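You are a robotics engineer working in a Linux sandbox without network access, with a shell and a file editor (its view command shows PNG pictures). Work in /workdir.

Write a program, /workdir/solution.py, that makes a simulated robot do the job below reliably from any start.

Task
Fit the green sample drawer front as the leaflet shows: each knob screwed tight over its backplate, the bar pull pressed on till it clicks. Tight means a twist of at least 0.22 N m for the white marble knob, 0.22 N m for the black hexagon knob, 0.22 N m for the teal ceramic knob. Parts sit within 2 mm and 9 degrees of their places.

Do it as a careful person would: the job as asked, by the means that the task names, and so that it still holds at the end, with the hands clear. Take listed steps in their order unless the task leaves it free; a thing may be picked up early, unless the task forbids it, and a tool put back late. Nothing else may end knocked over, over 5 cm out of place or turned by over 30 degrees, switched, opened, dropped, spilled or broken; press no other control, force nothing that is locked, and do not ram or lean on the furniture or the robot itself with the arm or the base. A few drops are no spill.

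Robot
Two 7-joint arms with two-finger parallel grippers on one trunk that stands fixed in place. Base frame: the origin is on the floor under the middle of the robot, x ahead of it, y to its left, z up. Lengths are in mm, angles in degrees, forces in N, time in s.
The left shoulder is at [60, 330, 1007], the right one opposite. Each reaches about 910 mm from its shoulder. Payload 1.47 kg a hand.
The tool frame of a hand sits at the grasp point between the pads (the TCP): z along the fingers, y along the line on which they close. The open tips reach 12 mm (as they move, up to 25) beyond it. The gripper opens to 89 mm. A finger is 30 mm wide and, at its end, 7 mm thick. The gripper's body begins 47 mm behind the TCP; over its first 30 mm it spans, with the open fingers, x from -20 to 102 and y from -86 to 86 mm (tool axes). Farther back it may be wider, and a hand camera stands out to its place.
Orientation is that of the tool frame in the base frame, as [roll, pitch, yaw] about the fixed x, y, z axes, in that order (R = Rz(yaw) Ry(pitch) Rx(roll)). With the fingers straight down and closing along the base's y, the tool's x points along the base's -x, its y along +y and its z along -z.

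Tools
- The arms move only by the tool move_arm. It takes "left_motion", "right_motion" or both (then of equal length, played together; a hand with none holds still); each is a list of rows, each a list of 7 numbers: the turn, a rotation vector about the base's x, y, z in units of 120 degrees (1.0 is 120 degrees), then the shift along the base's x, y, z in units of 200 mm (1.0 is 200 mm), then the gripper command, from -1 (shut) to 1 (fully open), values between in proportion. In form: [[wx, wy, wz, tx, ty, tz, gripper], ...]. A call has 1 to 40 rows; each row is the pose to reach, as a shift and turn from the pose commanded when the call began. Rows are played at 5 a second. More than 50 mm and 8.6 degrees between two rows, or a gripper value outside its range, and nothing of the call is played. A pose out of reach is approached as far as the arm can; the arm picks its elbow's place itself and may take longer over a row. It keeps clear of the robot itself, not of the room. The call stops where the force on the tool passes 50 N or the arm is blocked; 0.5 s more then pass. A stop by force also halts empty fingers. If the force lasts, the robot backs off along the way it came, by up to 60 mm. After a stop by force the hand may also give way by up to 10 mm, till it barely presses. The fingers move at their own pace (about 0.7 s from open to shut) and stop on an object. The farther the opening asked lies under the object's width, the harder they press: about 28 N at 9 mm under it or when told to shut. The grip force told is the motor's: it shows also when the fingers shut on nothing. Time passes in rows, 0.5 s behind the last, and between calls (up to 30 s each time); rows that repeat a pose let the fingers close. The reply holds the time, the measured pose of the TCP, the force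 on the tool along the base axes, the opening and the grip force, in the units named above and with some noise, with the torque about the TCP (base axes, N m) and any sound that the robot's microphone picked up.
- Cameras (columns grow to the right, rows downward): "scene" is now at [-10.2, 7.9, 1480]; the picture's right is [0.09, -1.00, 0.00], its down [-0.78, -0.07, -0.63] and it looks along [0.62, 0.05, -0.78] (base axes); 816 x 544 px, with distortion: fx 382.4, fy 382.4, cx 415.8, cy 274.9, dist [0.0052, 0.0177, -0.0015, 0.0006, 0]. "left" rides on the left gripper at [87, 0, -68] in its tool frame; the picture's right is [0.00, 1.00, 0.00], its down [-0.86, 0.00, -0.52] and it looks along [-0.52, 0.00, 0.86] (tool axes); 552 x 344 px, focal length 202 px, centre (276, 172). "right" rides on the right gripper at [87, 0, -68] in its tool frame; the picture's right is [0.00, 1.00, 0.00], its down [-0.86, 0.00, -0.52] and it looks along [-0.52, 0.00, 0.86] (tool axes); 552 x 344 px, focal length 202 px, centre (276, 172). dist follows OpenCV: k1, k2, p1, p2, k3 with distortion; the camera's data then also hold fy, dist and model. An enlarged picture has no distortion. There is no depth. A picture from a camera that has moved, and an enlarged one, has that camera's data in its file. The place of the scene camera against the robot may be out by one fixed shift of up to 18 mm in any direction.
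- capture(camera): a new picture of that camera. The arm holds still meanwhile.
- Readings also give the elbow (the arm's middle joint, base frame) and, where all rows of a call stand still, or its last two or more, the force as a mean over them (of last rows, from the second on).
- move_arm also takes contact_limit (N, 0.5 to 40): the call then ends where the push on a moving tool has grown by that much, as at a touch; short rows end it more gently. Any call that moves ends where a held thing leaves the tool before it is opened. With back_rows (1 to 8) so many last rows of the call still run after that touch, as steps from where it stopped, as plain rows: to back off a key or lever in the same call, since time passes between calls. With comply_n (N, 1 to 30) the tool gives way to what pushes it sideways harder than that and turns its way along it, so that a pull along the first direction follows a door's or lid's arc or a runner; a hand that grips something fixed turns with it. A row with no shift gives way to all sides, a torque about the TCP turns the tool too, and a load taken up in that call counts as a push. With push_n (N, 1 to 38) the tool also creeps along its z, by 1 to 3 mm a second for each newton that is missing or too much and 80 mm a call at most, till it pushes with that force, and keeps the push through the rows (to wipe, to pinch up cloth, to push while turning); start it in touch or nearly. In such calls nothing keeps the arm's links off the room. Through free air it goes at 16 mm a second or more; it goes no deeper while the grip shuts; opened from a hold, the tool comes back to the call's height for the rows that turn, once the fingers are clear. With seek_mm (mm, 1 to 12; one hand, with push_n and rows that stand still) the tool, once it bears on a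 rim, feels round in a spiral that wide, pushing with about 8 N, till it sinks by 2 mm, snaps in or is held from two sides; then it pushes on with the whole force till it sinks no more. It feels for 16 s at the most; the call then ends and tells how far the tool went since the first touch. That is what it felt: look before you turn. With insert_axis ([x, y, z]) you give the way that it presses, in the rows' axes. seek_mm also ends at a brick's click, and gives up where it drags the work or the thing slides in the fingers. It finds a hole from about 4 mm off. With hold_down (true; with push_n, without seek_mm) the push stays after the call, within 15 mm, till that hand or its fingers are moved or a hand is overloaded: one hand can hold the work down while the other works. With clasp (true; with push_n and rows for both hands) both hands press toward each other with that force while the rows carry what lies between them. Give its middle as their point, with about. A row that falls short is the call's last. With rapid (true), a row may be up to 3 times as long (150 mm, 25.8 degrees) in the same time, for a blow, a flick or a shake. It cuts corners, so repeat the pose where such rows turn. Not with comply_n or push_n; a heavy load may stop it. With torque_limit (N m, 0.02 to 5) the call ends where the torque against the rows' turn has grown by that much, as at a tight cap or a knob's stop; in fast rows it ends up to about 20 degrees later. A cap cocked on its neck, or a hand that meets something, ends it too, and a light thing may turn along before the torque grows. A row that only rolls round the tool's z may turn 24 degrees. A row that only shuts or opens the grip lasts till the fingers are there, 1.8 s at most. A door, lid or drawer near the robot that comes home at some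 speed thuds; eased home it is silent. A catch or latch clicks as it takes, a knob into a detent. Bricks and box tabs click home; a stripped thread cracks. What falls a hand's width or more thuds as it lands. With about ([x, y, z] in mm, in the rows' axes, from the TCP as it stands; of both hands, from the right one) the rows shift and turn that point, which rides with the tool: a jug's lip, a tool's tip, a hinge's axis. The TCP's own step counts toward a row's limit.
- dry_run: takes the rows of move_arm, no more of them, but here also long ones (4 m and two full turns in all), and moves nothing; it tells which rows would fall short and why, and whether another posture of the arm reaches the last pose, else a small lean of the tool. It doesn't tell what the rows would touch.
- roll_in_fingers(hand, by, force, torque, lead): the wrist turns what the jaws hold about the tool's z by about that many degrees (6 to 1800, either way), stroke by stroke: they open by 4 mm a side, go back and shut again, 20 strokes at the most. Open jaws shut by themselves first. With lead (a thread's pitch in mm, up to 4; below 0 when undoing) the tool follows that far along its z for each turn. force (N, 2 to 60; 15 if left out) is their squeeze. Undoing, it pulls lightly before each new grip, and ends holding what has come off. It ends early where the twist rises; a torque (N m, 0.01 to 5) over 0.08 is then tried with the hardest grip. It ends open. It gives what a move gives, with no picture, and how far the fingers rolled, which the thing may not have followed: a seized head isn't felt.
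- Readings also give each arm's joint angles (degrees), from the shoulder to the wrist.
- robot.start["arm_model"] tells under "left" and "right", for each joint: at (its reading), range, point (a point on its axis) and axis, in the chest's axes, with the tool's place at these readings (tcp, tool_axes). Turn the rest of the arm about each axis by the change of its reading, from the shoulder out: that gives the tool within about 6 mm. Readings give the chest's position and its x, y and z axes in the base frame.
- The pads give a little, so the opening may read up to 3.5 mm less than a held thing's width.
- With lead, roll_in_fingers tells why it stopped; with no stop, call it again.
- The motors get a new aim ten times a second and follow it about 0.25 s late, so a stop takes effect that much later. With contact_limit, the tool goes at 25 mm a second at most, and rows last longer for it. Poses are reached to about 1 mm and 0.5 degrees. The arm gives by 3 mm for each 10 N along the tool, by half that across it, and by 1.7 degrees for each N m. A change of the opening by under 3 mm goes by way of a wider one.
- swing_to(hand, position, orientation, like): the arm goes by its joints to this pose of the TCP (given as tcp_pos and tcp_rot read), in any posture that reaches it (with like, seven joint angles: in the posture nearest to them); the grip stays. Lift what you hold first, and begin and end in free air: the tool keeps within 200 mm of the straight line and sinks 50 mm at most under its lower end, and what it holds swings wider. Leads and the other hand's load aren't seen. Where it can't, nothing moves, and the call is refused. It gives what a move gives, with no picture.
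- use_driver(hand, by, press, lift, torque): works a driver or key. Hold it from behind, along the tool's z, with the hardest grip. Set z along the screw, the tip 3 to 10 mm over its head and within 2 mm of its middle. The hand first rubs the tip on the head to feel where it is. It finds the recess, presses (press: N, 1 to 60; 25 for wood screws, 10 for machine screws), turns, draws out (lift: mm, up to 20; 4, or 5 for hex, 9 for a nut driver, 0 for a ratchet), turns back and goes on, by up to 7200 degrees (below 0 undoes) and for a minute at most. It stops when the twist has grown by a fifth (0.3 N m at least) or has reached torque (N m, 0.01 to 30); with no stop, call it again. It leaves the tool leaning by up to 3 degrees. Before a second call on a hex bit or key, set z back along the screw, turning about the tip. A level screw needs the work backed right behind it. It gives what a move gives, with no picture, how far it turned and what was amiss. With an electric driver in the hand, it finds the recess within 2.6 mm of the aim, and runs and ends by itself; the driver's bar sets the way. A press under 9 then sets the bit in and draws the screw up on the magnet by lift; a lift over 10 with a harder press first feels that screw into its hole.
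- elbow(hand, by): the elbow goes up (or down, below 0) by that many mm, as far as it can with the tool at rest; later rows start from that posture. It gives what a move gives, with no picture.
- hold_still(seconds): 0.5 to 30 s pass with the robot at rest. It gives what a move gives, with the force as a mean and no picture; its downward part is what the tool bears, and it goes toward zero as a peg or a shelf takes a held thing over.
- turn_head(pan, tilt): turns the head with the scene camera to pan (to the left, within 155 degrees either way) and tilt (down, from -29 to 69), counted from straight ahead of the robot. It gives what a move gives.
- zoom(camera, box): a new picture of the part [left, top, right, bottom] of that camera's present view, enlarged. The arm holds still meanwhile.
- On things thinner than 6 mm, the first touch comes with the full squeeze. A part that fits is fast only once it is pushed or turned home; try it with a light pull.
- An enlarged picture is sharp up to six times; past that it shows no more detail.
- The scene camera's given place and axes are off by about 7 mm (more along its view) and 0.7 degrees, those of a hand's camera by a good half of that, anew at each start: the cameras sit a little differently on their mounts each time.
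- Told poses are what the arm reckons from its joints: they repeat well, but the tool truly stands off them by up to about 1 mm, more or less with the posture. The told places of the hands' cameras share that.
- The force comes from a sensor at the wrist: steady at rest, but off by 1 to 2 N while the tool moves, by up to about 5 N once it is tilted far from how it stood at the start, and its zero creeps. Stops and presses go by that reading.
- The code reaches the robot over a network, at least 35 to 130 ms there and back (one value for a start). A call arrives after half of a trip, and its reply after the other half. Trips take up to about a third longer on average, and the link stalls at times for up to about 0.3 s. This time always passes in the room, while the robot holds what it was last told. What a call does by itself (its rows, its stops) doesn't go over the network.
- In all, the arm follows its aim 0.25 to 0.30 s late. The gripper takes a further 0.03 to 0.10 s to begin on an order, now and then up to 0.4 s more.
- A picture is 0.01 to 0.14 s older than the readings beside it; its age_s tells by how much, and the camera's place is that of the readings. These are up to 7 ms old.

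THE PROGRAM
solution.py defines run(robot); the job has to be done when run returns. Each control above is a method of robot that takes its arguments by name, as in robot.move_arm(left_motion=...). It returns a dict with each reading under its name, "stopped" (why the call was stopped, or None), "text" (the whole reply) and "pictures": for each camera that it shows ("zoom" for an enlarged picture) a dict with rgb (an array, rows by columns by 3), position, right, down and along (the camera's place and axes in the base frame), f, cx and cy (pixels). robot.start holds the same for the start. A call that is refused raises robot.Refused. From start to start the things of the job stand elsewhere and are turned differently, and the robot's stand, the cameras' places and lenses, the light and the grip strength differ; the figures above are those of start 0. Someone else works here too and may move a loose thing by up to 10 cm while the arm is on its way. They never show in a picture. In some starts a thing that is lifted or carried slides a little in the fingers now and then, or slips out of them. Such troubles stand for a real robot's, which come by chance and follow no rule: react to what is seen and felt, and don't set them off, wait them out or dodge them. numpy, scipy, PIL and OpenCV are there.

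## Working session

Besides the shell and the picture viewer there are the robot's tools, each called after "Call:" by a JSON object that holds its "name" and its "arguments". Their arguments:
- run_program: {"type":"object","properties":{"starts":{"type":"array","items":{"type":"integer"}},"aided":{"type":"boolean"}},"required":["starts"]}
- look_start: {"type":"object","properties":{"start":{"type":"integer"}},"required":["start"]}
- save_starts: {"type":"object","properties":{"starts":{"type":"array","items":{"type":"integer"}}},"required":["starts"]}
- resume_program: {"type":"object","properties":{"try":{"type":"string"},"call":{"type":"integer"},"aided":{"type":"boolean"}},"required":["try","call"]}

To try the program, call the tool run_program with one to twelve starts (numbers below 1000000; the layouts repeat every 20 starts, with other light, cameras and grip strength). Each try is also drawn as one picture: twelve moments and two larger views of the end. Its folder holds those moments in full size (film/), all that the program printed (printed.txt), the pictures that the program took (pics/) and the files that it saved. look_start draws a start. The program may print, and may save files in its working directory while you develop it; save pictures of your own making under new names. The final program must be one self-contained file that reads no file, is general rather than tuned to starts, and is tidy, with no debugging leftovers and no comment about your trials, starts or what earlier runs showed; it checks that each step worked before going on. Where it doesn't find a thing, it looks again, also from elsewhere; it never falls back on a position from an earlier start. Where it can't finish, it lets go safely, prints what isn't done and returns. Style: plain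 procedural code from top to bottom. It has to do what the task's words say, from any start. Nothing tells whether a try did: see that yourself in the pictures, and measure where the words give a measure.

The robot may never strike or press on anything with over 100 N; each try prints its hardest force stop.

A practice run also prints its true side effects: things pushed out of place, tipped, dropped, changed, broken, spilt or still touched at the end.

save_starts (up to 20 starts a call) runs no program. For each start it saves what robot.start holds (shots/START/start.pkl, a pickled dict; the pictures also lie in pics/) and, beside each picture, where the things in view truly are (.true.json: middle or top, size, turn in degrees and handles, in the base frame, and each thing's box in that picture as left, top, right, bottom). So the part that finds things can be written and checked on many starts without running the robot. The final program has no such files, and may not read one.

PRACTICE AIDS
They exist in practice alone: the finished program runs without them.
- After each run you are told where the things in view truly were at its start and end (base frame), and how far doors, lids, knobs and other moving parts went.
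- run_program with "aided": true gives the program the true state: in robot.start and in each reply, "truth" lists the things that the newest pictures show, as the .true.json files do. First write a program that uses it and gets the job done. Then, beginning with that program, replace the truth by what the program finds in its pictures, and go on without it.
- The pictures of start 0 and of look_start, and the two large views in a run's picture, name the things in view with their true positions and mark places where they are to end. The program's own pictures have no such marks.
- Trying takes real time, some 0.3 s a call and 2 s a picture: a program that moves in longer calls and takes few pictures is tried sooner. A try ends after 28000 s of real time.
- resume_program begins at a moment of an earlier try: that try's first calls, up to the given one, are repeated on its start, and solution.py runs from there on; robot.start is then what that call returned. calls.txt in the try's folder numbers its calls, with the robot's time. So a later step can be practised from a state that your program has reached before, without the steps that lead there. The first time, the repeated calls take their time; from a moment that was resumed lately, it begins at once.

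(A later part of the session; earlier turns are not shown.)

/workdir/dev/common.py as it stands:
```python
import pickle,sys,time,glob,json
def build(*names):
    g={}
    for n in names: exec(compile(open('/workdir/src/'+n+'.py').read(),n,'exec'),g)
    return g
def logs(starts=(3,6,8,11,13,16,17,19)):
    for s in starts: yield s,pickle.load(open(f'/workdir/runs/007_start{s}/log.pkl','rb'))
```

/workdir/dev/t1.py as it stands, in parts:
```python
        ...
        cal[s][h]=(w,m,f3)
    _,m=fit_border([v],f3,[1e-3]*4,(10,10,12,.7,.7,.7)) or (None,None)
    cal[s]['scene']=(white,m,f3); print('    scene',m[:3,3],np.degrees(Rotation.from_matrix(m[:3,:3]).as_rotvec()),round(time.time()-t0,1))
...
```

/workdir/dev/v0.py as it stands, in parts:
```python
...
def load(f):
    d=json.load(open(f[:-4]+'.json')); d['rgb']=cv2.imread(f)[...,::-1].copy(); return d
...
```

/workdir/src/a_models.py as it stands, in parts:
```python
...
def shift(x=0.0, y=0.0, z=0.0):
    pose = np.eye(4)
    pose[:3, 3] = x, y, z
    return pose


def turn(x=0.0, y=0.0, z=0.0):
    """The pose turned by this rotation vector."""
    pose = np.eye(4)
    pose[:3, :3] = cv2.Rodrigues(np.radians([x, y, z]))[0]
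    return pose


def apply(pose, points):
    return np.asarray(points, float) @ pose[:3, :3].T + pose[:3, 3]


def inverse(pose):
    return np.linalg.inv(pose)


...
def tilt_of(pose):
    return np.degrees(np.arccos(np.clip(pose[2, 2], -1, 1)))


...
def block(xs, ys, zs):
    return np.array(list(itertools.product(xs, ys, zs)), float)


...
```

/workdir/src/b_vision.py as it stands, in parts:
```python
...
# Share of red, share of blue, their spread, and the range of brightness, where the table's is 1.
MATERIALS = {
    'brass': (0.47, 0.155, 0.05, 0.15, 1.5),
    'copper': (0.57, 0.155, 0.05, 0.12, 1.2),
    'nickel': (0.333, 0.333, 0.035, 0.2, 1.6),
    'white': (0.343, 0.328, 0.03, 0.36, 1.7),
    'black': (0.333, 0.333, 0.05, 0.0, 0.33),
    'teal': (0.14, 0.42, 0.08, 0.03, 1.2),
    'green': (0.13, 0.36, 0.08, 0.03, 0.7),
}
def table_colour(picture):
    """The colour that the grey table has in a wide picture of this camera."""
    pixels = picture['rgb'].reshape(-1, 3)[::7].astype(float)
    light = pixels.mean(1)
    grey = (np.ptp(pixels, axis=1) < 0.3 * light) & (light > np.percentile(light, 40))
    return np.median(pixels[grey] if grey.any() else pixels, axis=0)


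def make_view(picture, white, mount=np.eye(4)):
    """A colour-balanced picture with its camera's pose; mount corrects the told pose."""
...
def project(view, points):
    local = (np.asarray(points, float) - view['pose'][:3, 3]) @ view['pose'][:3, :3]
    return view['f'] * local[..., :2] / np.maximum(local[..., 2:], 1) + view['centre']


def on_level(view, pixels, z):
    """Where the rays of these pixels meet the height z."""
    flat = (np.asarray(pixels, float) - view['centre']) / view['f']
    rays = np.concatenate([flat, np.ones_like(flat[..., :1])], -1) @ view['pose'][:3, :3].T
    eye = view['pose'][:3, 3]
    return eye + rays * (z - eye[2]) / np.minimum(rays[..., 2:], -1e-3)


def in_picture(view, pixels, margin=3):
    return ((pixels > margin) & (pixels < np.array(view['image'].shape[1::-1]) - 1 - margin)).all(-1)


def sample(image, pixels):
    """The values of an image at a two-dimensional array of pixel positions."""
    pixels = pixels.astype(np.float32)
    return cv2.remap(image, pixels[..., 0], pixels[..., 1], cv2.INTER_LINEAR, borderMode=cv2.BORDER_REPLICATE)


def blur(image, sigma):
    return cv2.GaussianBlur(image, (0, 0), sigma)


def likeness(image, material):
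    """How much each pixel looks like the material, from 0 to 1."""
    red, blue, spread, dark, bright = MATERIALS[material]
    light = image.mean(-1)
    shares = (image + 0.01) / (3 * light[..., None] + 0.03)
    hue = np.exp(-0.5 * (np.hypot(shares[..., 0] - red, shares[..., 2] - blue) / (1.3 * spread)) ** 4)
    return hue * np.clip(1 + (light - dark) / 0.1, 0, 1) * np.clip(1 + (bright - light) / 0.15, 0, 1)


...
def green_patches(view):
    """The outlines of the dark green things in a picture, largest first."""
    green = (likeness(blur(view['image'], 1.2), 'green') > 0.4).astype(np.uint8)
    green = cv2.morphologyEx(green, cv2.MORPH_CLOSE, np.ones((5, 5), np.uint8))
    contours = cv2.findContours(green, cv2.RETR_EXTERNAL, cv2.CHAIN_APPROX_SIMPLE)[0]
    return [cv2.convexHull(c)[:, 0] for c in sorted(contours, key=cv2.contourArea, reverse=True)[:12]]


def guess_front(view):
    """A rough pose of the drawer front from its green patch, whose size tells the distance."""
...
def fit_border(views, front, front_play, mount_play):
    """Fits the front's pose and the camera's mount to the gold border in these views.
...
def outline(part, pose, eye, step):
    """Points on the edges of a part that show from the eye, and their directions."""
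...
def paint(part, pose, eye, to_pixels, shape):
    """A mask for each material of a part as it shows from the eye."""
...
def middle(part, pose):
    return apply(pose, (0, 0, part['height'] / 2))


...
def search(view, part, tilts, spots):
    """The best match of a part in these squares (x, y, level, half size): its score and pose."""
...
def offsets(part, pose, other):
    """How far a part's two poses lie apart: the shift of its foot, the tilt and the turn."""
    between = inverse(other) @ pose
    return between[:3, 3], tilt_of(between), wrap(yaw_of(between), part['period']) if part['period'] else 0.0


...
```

View /tmp/a.png

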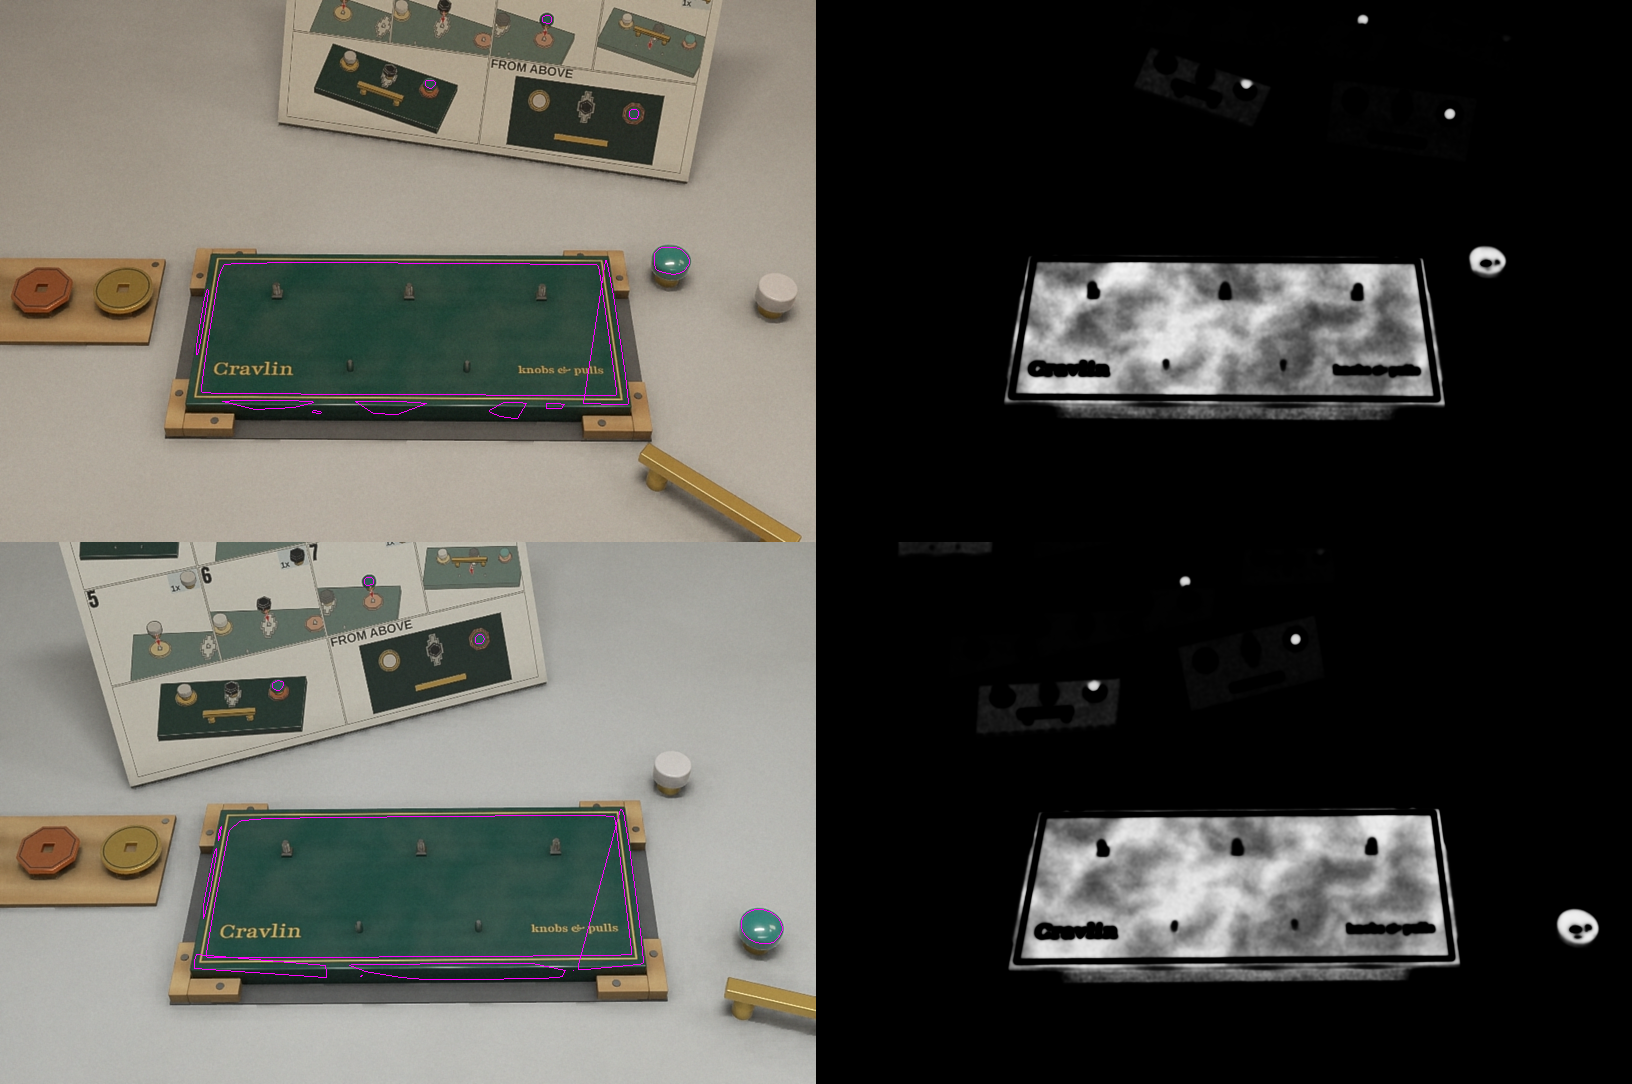

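```bash
cd /workdir/dev; cat >> common.py <<'EOF'
def true_pose(g,name,t):
    """upright parts only"""
    off={'round brass backplate':90,'stepped nickel backplate':90,'copper octagon backplate':90,'black hexagon knob':30,'bar pull':90}.get(name,0)
    return g['shift'](t['centre'][0],t['centre'][1],t['foot_top_z'][0])@g['turn'](z=t['yaw']+off)
def tname(n): return 'brass bar pull' if n=='bar pull' else n
EOF
cat > t3.py <<'EOF'
from common import *
G=build('a_models','b_vision'); globals().update(G)
np.set_printoptions(precision=3,suppress=True,linewidth=160)
cal=pickle.load(open('/tmp/cal.pkl','rb'))
st={}
def add(k,px):
    l=px.mean(-1); sh=(px+0.01)/(3*l[:,None]+0.03); st.setdefault(k,[]).append(np.c_[sh[:,0],sh[:,2],l][np.random.default_rng(0).integers(0,len(l),300)])
for s,L in logs():
    for i,(tag,p,T,r) in enumerate(L):
        if tag.startswith('look ') or (tag=='survey' and s!=13):
            h='scene' if tag=='survey' else 'left' if 'plate' in tag else 'right'
            w,m,f=cal[s][h]; v=make_view(p['zoom'],w,m); v['image']=blur(v['image'],.8)
            for n,part in PARTS.items():
                if tname(n) not in T or (h!='scene' and tname(n) not in tag): continue
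                P=true_pose(G,n,T[tname(n)])
                if not in_picture(v,project(v,P[:3,3]),60): continue
                for mat,mask in paint(part,P,v['pose'][:3,3],lambda c:project(v,c),v['image'].shape[:2]).items():
                    mask=cv2.erode(mask.astype(np.uint8),np.ones((7,7),np.uint8))>0
                    if mask.sum()>10: add((mat,n[:5],h=='scene'),v['image'][mask])
            if i==2:
                add(('green','',1),sample(v['image'],project(v,apply(f,block(np.arange(-30,20,5.),np.arange(-160,160,5.),[0])))[None])[0])
                add(('wood','',1),sample(v['image'],project(v,apply(f,block(np.arange(0,10,1.),np.arange(230,270,5.),[-16])))[None])[0])
        if tag=='cal':
            h=list(p)[0]; w,m,f=cal[s][h]; v=make_view(p[h],w,m)
            add(('green','',0),sample(v['image'],project(v,apply(f,block(np.arange(-30,20,5.),np.arange(-100,100,5.),[0])))[None])[0])
for k in sorted(st):
    a=np.vstack(st[k]); print(k,'r',np.percentile(a[:,0],[5,50,95]),'b',np.percentile(a[:,1],[5,50,95]),'l',np.percentile(a[:,2],[2,10,50,90,98]))
EOF
python3 t3.py
```

```text
('black', 'black', False) r [0.344 0.364 0.384] b [0.274 0.296 0.318] l [0.084 0.094 0.128 0.203 0.287]
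('black', 'black', True) r [0.331 0.342 0.362] b [0.304 0.324 0.336] l [0.172 0.209 0.273 0.546 0.779]
('brass', 'bar p', False) r [0.415 0.443 0.461] b [0.172 0.193 0.228] l [0.28  0.357 0.482 0.706 0.825]
('brass', 'bar p', True) r [0.394 0.439 0.453] b [0.184 0.195 0.257] l [0.361 0.563 0.657 0.749 0.874]
('brass', 'black', False) r [0.427 0.447 0.46 ] b [0.179 0.193 0.221] l [0.236 0.24  0.257 0.296 0.298]
('brass', 'black', True) r [0.335 0.335 0.336] b [0.335 0.335 0.336] l [1.045 1.051 1.08  1.085 1.087]
('brass', 'round', False) r [0.42  0.443 0.465] b [0.167 0.193 0.219] l [0.148 0.259 0.508 0.644 0.709]
('brass', 'round', True) r [0.424 0.447 0.454] b [0.178 0.187 0.229] l [0.371 0.463 0.551 0.583 0.644]
('brass', 'teal ', False) r [0.438 0.449 0.456] b [0.175 0.183 0.196] l [0.212 0.218 0.23  0.24  0.24 ]
('brass', 'teal ', True) r [0.439 0.444 0.448] b [0.185 0.191 0.198] l [0.388 0.39  0.407 0.427 0.43 ]
('brass', 'white', True) r [0.441 0.446 0.449] b [0.184 0.188 0.194] l [0.394 0.398 0.415 0.427 0.427]
('copper', 'coppe', False) r [0.456 0.511 0.552] b [0.151 0.187 0.227] l [0.139 0.227 0.394 0.514 0.57 ]
('copper', 'coppe', True) r [0.436 0.513 0.527] b [0.172 0.184 0.23 ] l [0.281 0.401 0.467 0.486 0.65 ]
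('green', '', 0) r [0.229 0.277 0.322] b [0.33  0.344 0.361] l [0.231 0.277 0.399 0.656 0.92 ]
('green', '', 1) r [0.195 0.233 0.258] b [0.351 0.363 0.378] l [0.304 0.314 0.349 0.383 0.4  ]
('nickel', 'stepp', False) r [0.337 0.344 0.408] b [0.252 0.318 0.325] l [0.155 0.27  0.562 0.719 0.819]
('nickel', 'stepp', True) r [0.336 0.343 0.39 ] b [0.27  0.318 0.329] l [0.395 0.503 0.671 0.696 0.838]
('teal', 'teal ', False) r [0.19  0.241 0.305] b [0.332 0.353 0.381] l [0.188 0.205 0.254 0.386 0.559]
('teal', 'teal ', True) r [0.18  0.221 0.305] b [0.346 0.38  0.4  ] l [0.409 0.444 0.561 0.774 1.118]
('white', 'white', False) r [0.338 0.352 0.364] b [0.303 0.315 0.33 ] l [0.404 0.433 0.506 0.965 1.05 ]
('white', 'white', True) r [0.334 0.336 0.344] b [0.325 0.334 0.337] l [0.585 0.68  1.066 1.131 1.165]
('wood', '', 1) r [0.401 0.408 0.415] b [0.244 0.25  0.253] l [0.765 0.779 0.799 0.823 0.838]
```

```bash
cd /workdir; python3 - <<'EOF'
import re
s=open('src/b_vision.py').read()
a=s.index("MATERIALS = {"); b=s.index("}",a)+1
s=s[:a]+"""MATERIALS = {
    'brass': (0.445, 0.185, 0.045, 0.15, 1.5),
    'copper': (0.525, 0.18, 0.05, 0.12, 1.2),
    'nickel': (0.34, 0.325, 0.04, 0.2, 1.6),
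    'white': (0.345, 0.323, 0.035, 0.36, 1.7),
    'black': (0.355, 0.305, 0.05, 0.0, 0.36),
    'teal': (0.21, 0.375, 0.09, 0.05, 1.2),
}"""+s[b:]
s=s.replace("/ (1.3 * spread))","/ spread)")
s=s.replace("""    green = (likeness(blur(view['image'], 1.2), 'green') > 0.4).astype(np.uint8)
    green = cv2.morphologyEx(green, cv2.MORPH_CLOSE, np.ones((5, 5), np.uint8))
""","""    image = blur(view['image'], 1.2)
    green = (image[..., 1] > 1.13 * image[..., 0]) & (image.mean(2) < 1.45 * np.median(image[image[..., 1] > 1.4 * image[..., 0]]))
    green = cv2.morphologyEx(green.astype(np.uint8), cv2.MORPH_CLOSE, np.ones((7, 7), np.uint8))
""".replace("1.45 * np.median(image[image[..., 1] > 1.4 * image[..., 0]])","0.45"))
open('src/b_vision.py','w').write(s)
EOF
cd dev; cat > t2.py <<'EOF'
from common import *
globals().update(build('a_models','b_vision'))
ims=[]
for s in range(20):
    p=pickle.load(open(f'/workdir/shots/{s}/start.pkl','rb'))['pictures']['scene']; v=make_view(p,table_colour(p))
    I=p['rgb'].copy()
    for c in green_patches(v)[:5]: cv2.polylines(I,[c],True,(255,0,255))
    g=guess_front(v); print(s,None if g is None else g[:3,3].round())
    ims.append(I[60:330,200:600])
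cv2.imwrite('/tmp/a.png',np.vstack([np.hstack(ims[k:k+4]) for k in range(0,20,4)])[...,::-1])
EOF
python3 t2.py; python3 t1.py | grep guess
```

```text
0 [599.  93. 764.]
1 [602.   4. 763.]
2 [659.  57. 754.]
3 [606. 151. 766.]
4 None
5 [586.  48. 716.]
6 [623.  -1. 737.]
7 [602.  36. 773.]
8 [607.  96. 764.]
9 [586. 105. 761.]
10 [609. 106. 730.]
11 [690.  11. 720.]
12 [563. 146. 749.]
13 [549.  39. 747.]
14 [613.  42. 741.]
15 [546.  37. 772.]
16 [555. -43. 764.]
17 [667.  84. 737.]
18 [605.  37. 753.]
19 [616. 101. 752.]
3 [615.0, 150.0, 761.0] guess [611.65 150.95 763.87] -0.6 snap [620.65 150.95 763.87] fit [622.56 151.88 761.06] -0.58
6 [615.0, 0.0, 761.0] guess [624.95  -0.59 740.12] -0.5 snap [633.95  -0.59 740.12] fit [635.74  -0.65 737.59] -0.49
8 [615.0, 100.0, 761.0] guess [607.01  96.33 767.97] -0.4 snap [616.01  96.33 767.97] fit [617.85  96.83 765.23] -0.37
11 [665.0, 0.0, 761.0] guess [670.34   6.23 749.83] 0.3 snap [682.34   6.23 746.83] fit [682.03   6.34 747.18] 0.15
13 [565.0, 50.0, 761.0] guess [554.68  37.51 746.78] 0.6 snap [566.68  37.51 740.78] fit [566.03  37.89 741.68] 0.44
16 [565.0, -50.0, 761.0] guess [556.52 -42.75 765.35] 0.6 snap [568.52 -42.75 759.35] fit [566.52 -42.81 762.37] 0.42
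17 [665.0, 100.0, 761.0] guess [651.22  82.1  756.85] 1.0 snap [663.22  82.1  753.85] fit [661.55  82.34 755.4 ] 0.71
19 [615.0, 100.0, 761.0] guess [605.3  100.84 771.73] -0.1 snap [614.3  100.84 771.73] fit [615.15 101.37 769.43] -0.14
```

View /tmp/a.png

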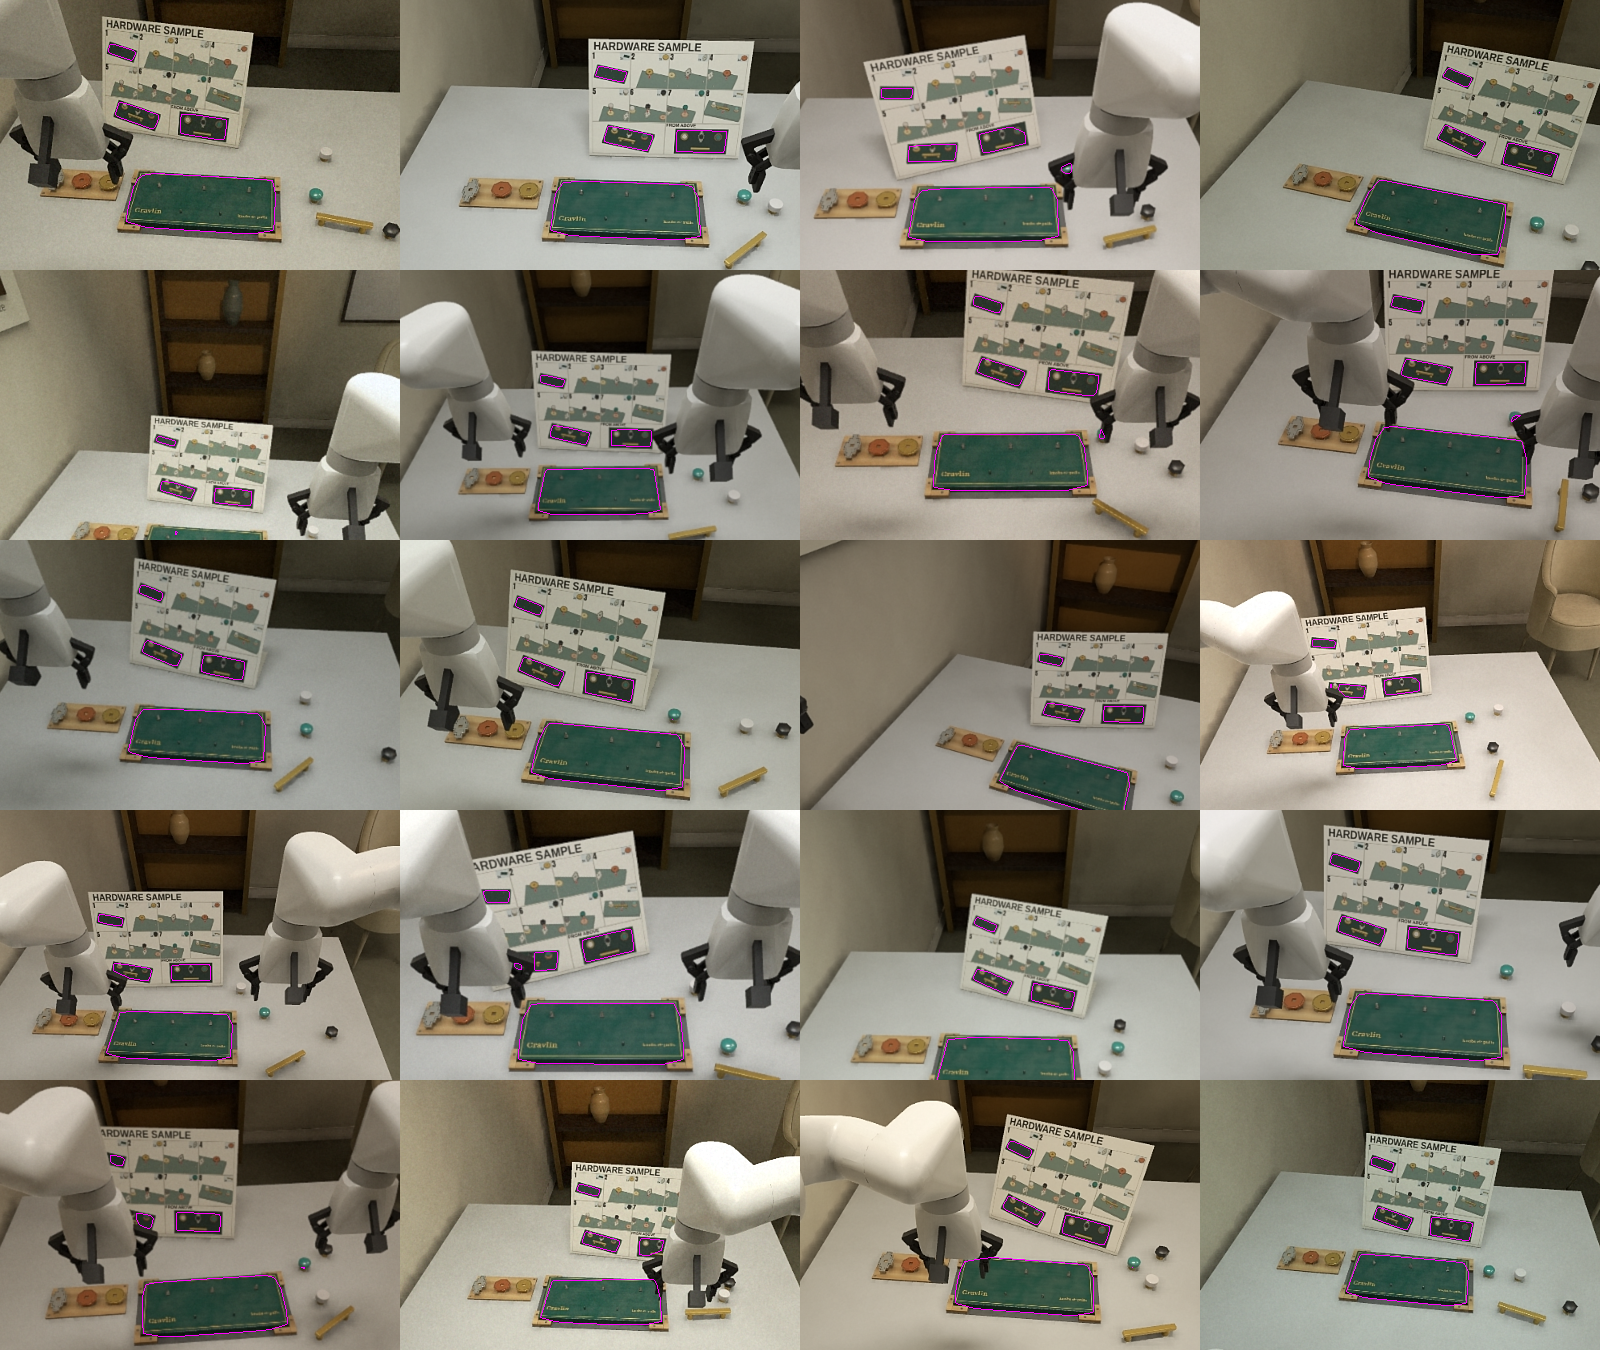

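```bash
cd /workdir/dev; python3 - <<'EOF'
s=open('t1.py').read()
s=s.replace("_,m=fit_border([v],f3,[1e-3]*4,(10,10,12,.7,.7,.7)) or (None,None)","f3=shift(tb[0],tb[1],764); m0=inverse(v['pose'])@f3@inverse(f)@v['pose']; _,m=fit_border([dict(v,pose=v['pose']@m0)],f3,[1e-3]*4,(10,10,10,.7,.7,.7)); m=m0@m")
open('t1.py','w').write(s)
EOF
python3 t1.py | grep scene; cat > t4.py <<'EOF'
from common import *
G=build('a_models','b_vision'); globals().update(G)
np.set_printoptions(precision=1,suppress=True,linewidth=160)
cal=pickle.load(open('/tmp/cal.pkl','rb'))
for s,L in logs():
    w,m,f=cal[s]['scene']; v=make_view(L[2][1]['zoom'],w,m); t=L[-1][2]['leaflet']
    F=shift(*t['centre'][:2],740)@turn(z=t['yaw']+90)@shift(-t['size'][1]/2)
    Pl=F@turn(y=27); eye=apply(inverse(Pl),v['pose'][:3,3]); out=[]
    for c in green_patches(v)[1:4]:
        M=cv2.moments(c); q=apply(inverse(Pl),on_level(v,[M['m10']/M['m00'],M['m01']/M['m00']],700)); q=eye+(q-eye)*eye[0]/(eye[0]-q[0])
        out.append((apply(turn(y=27),q),round(M['m00'])))
    print(s,t['size'],F[:2,3],out)
for s,L in logs():
    for n,part in PARTS.items():
        h='left' if 'plate' in n else 'right'
        tag,p,T,r=[l for l in L if l[0]=='look '+tname(n)][0]
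        w,m,f=cal[s][h]; v=make_view(p['zoom'],w,m); P=true_pose(G,n,T[tname(n)]); t0=time.time()
        sc,Q=search(v,part,part['rests'],[(P[0,3]+8,P[1,3]-7,P[2,3],22)])
        if Q is None: print(s,n,'none'); continue
        g,ti,ya=offsets(part,Q,P); print(s,n[:6],'%.2f'%sc,Q[:3,3]-P[:3,3],'%.1f %.1f'%(ti,ya),'t %.1f'%(time.time()-t0))
EOF
python3 t4.py
```

```text
    scene [ 8.28 -1.21 -6.75] [-0.22 -0.39 -0.43] 0.7
    scene [  4.65  -0.83 -33.31] [ 0.09 -0.32 -0.37] 0.6
    scene [-4.05 -1.74 -2.25] [-0.25  0.04 -0.3 ] 0.6
    scene [  5.84   3.1  -23.56] [0.1  0.03 0.11] 0.6
    scene [ -9.26  -3.61 -15.83] [ 0.63 -0.13  0.41] 0.6
    scene [ 8.06  1.82 -2.14] [ 0.13 -0.02  0.35] 0.6
    scene [ -4.55 -15.2   -5.33] [-0.45 -0.69  0.56] 0.6
    scene [ 1.65 -8.19  2.26] [-0.71 -0.02 -0.13] 0.6
3 [420.0, 193.0, 265.0] [852.   35.1] [(array([  23. , -101.3,   45.2]), 10164), (array([ 25.2, 100.6,  49.5]), 7018), (array([ 64.8, -50.9, 127.3]), 135)]
6 [420.0, 193.0, 265.0] [862.6 -67.9] [(array([  23.1, -101.3,   45.4]), 9400), (array([ 25.3, 101. ,  49.7]), 6179), (array([ -42. , -203.2,  -82.4]), 165)]
8 [420.0, 193.0, 265.0] [862.  154.7] [(array([  23.1, -101.7,   45.4]), 9862), (array([ 25.1, 100.7,  49.2]), 6532), (array([ 64.6, -51. , 126.7]), 109)]
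11 [420.0, 193.0, 265.0] [898.4  79.6] [(array([ 23. , -99.4,  45.1]), 9500), (array([ 25.2, 102.5,  49.5]), 7144), (array([ 64.1, -49. , 125.8]), 102)]
13 [420.0, 193.0, 265.0] [766.3 125. ] [(array([ 23. , -98.6,  45.2]), 9136), (array([ 25.4, 103.5,  49.8]), 7498), (array([ 97.8, 156.2, 191.9]), 1383)]
16 [420.0, 193.0, 265.0] [846.4  76.4] [(array([  23.4, -101.2,   45.9]), 9216), (array([ 24.9, 100.9,  48.9]), 6295), (array([ -34.5, -427.8,  -67.8]), 125)]
17 [420.0, 193.0, 265.0] [867.   26.1] [(array([  23.1, -101. ,   45.3]), 10672), (array([ 25. , 101.2,  49.1]), 7418), (array([ -57.9, -254.5, -113.7]), 140)]
19 [420.0, 193.0, 265.0] [805.2  88.8] [(array([  23.1, -101.9,   45.3]), 10964), (array([ 24.8, 100.3,  48.7]), 7556), (array([ 64.4, -51.1, 126.4]), 124)]
3 round  0.67 [-0.4  0.1 -0.3] 0.1 1.1 t 0.1
3 steppe 0.65 [-0.6  1.1 -0.3] 0.2 0.6 t 0.3
3 copper 0.66 [-0.2 -0.8 -0.3] 0.2 0.4 t 0.1
3 white  0.76 [-1.3 -0.9  0.1] 0.4 0.0 t 0.2
3 black  0.73 [-2.3 -0.6 -0.4] 0.2 -0.2 t 0.2
3 teal c 0.64 [-1.4 -0.7 -0.5] 0.1 0.0 t 0.2
3 bar pu 0.60 [-2.2 -0.5 -0.4] 1.0 -1.0 t 0.7
6 round  0.75 [-1.2 -0.5 -0.4] 0.1 1.1 t 0.1
6 steppe 0.70 [-1.4 -1.4 -0.3] 0.4 -0.3 t 0.3
6 copper 0.74 [-1.  -1.4 -0.3] 0.0 0.2 t 0.1
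6 white  0.80 [-0.1  0.3 -0.1] 0.5 0.0 t 0.2
6 black  0.76 [-1.   0.5 -0.5] 0.2 -0.7 t 0.2
6 teal c 0.56 [-0.9  0.6 -0.5] 0.1 0.0 t 0.2
6 bar pu 0.57 [-1.3  0.9 -0.6] 1.2 0.2 t 0.7
8 round  0.71 [ 0.   1.4 -0.5] 0.0 0.5 t 0.1
8 steppe 0.67 [ 0.9  1.  -0.3] 0.3 0.4 t 0.3
8 copper 0.71 [ 0.6  0.2 -0.4] 0.2 0.5 t 0.1
8 white  0.91 [1.4 0.2 0.2] 0.8 0.0 t 0.2
8 black  0.88 [ 0.2 -0.2  0.2] 0.3 0.9 t 0.2
8 teal c 0.67 [ 0.1  0.6 -0.5] 0.2 0.0 t 0.2
8 bar pu 0.67 [ 0.7  0.4 -0.3] 0.6 0.9 t 0.7
11 round  0.74 [-0.7 -0.5 -0.6] 0.1 1.3 t 0.1
11 steppe 0.71 [-0.3 -0.1 -0.2] 0.2 0.5 t 0.3
11 copper 0.68 [-0.5 -0.5 -0.5] 0.3 0.8 t 0.1
11 white  0.70 [-0.1  1.5 -0.4] 1.9 0.0 t 0.2
11 black  0.77 [-0.7  1.4 -0.4] 0.4 0.2 t 0.2
11 teal c 0.66 [-0.4  0.6 -0.6] 1.2 0.0 t 0.2
11 bar pu 0.53 [-1.7  0.2 -0.6] 1.2 0.6 t 0.7
13 round  0.75 [ 0.5  1.7 -0.6] 0.3 -0.8 t 0.1
13 steppe 0.72 [ 0.4  0.5 -0.6] 0.2 -0.8 t 0.3
13 copper 0.69 [ 0.6 -0.8 -0.6] 0.6 -0.9 t 0.1
13 white  0.79 [ 1.6  1.9 -0.1] 0.2 0.0 t 0.2
13 black  0.72 [ 1.1  0.5 -0.4] 2.2 -1.3 t 0.2
13 teal c 0.61 [ 1.5  1.8 -0.4] 0.3 0.0 t 0.2
13 bar pu 0.65 [ 1.2  1.  -0.7] 0.2 0.1 t 0.7
16 round  0.74 [ 0.2 -0.6 -0.4] 0.2 -0.2 t 0.1
16 steppe 0.72 [ 0.1 -1.3 -0.3] 0.2 -0.5 t 0.3
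16 copper 0.68 [-0.3 -1.6 -0.5] 0.3 -0.6 t 0.1
16 white  0.81 [ 0.1 -1.1  0.2] 0.0 0.0 t 0.2
16 black  0.76 [ 0.3 -0.7 -0.3] 0.3 -0.0 t 0.2
16 teal c 0.62 [-0.3 -0.7 -0.5] 0.1 0.0 t 0.2
16 bar pu 0.64 [-0.6 -0.7 -0.7] 0.6 -0.7 t 0.7
17 round  0.77 [-0.1  0.8 -0.3] 0.0 -0.2 t 0.1
17 steppe 0.67 [ 1.4  1.2 -0.1] 0.3 -0.2 t 0.3
17 copper 0.73 [ 0.4 -0.4 -0.3] 0.1 -0.2 t 0.1
17 white  0.76 [2.3 1.2 0. ] 0.2 0.0 t 0.2
17 black  0.82 [ 1.4  0.7 -0.3] 0.3 0.4 t 0.2
17 teal c 0.58 [ 1.1  1.2 -0.5] 0.5 0.0 t 0.2
17 bar pu 0.57 [ 0.5  0.6 -0.7] 0.6 0.3 t 0.7
19 round  0.76 [ 1.1 -1.  -0.3] 0.1 -0.2 t 0.1
19 steppe 0.68 [ 1.4 -0.5  0. ] 0.3 0.7 t 0.3
19 copper 0.74 [ 1.2 -1.3 -0.4] 0.4 0.3 t 0.1
19 white  0.79 [ 0.3 -0.7  0.1] 0.1 0.0 t 0.2
19 black  0.85 [ 0.4 -0.3 -0.3] 0.2 0.4 t 0.2
19 teal c 0.66 [ 0.2 -0.3 -0.4] 0.5 0.0 t 0.2
19 bar pu 0.61 [ 0.5 -0.4 -0.6] 0.3 0.0 t 0.7
```

```bash
cd /workdir/dev; ls ../src /tmp/cal.pkl; cat > t5.py <<'EOF'
from common import *
G=build('a_models','b_vision'); globals().update(G)
np.set_printoptions(precision=1,suppress=True,linewidth=160)
cal=pickle.load(open('/tmp/cal.pkl','rb'))
def draw(p,v,part,Q,txt):
    I=p['rgb'].copy()
    if Q is not None:
        for u,w in project(v,outline(part,Q,v['pose'][:3,3],1.0)[0]).round().astype(int): cv2.circle(I,(int(u),int(w)),1,(255,0,255),-1)
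    cv2.putText(I,txt,(5,28),0,.9,(255,255,0),2); return cv2.resize(I,(276,172),interpolation=cv2.INTER_AREA)
ims=[]
for s,L in logs():
    for tag,p,T,r in L:
        if not tag.startswith('look2'): continue
        n=tag[6:].replace('brass bar','bar'); part=PARTS[n]; t=T[tname(n)]
        w,m,f=cal[s]['right']; v=make_view(p['zoom'],w,m); t0=time.time()
        sc,Q=search(v,part,part['rests'],[(t['centre'][0]+8,t['centre'][1]-7,740,22)])
        if Q is None: print(s,n,'none',t)
        else: print(s,n[:6],'%.2f'%sc,middle(part,Q)-t['centre'],'tilt %.0f'%tilt_of(Q),t['tilt'],'t %.1f'%(time.time()-t0))
        ims.append(draw(p['zoom'],v,part,Q,'%d %s %.2f'%(s,n[:5],sc)))
while len(ims)%6: ims.append(ims[0]*0)
cv2.imwrite('/tmp/a.png',np.vstack([np.hstack(ims[k:k+6]) for k in range(0,len(ims),6)])[...,::-1])
EOF
python3 t5.py
```

```text
/tmp/cal.pkl

../src:
a_models.py
b_vision.py
3 white  0.61 [-1.9  0.5 -0.2] tilt 93 93 t 0.7
3 black  0.53 [-0.1 -0.1  2.2] tilt 72 70 t 0.4
3 teal c 0.45 [-1. -1. -0.] tilt 69 70 t 0.4
3 bar pu 0.57 [-0.8 -0.9 -0.7] tilt 95 93 t 1.1
6 white  0.63 [-0.2  0.   0.1] tilt 67 66 t 0.3
6 black  0.32 [0.  3.6 1.7] tilt 75 90 t 0.4
6 teal c 0.59 [-0.3  0.9  0.4] tilt 67 67 t 0.3
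6 bar pu 0.48 [-0.3  0.2  0.1] tilt 1 0 t 1.1
8 white  0.93 [1.3 0.4 0.6] tilt 1 0 t 0.8
8 black  0.60 [2.4 0.1 1.2] tilt 72 71 t 0.4
8 teal c 0.56 [ 0.9  0.5 -0.8] tilt 89 96 t 0.4
8 bar pu 0.60 [ 0.9 -0.1 -0.6] tilt 91 93 t 1.3
11 white  0.64 [-0.7  1.5 -0. ] tilt 2 0 t 0.4
11 black  0.68 [-1.2  1.3 -0.1] tilt 179 180 t 0.4
11 teal c 0.59 [-0.9  0.6 -0.4] tilt 1 0 t 0.4
11 bar pu 0.47 [-1.   0.4 -0.1] tilt 1 0 t 1.3
13 white  0.78 [ 1.   1.6 -0.6] tilt 69 69 t 0.6
13 black  0.39 [2.7 1.6 2.2] tilt 92 90 t 0.5
13 teal c 0.45 [ 0.7 -0.2 -0.7] tilt 97 96 t 0.4
13 bar pu 0.52 [ 1.   0.9 -0.3] tilt 180 180 t 1.2
16 white  0.70 [-0.6 -0.8  0.5] tilt 180 180 t 0.4
16 black  0.58 [ 1.3 -0.3  1.4] tilt 88 90 t 0.4
16 teal c 0.58 [ 0.2 -1.  -0.1] tilt 69 69 t 0.4
16 bar pu 0.58 [-0.2 -0.3  0. ] tilt 0 0 t 1.2
17 white  0.68 [ 2.3  0.9 -0.4] tilt 65 66 t 0.5
17 black  0.72 [ 2.   0.8 -0. ] tilt 180 180 t 0.4
17 teal c 0.46 [ 1.9  1.5 -0.2] tilt 69 67 t 0.4
17 bar pu 0.42 [ 2.   0.6 -0.8] tilt 90 93 t 1.3
19 white  0.71 [0.7 0.1 0.5] tilt 180 180 t 0.5
19 black  0.72 [ 0.8 -0.7 -0. ] tilt 180 180 t 0.5
19 teal c 0.51 [ 0.8  0.5 -0.8] tilt 90 96 t 0.4
19 bar pu 0.48 [ 0.7 -0.3 -0. ] tilt 0 0 t 1.3
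```

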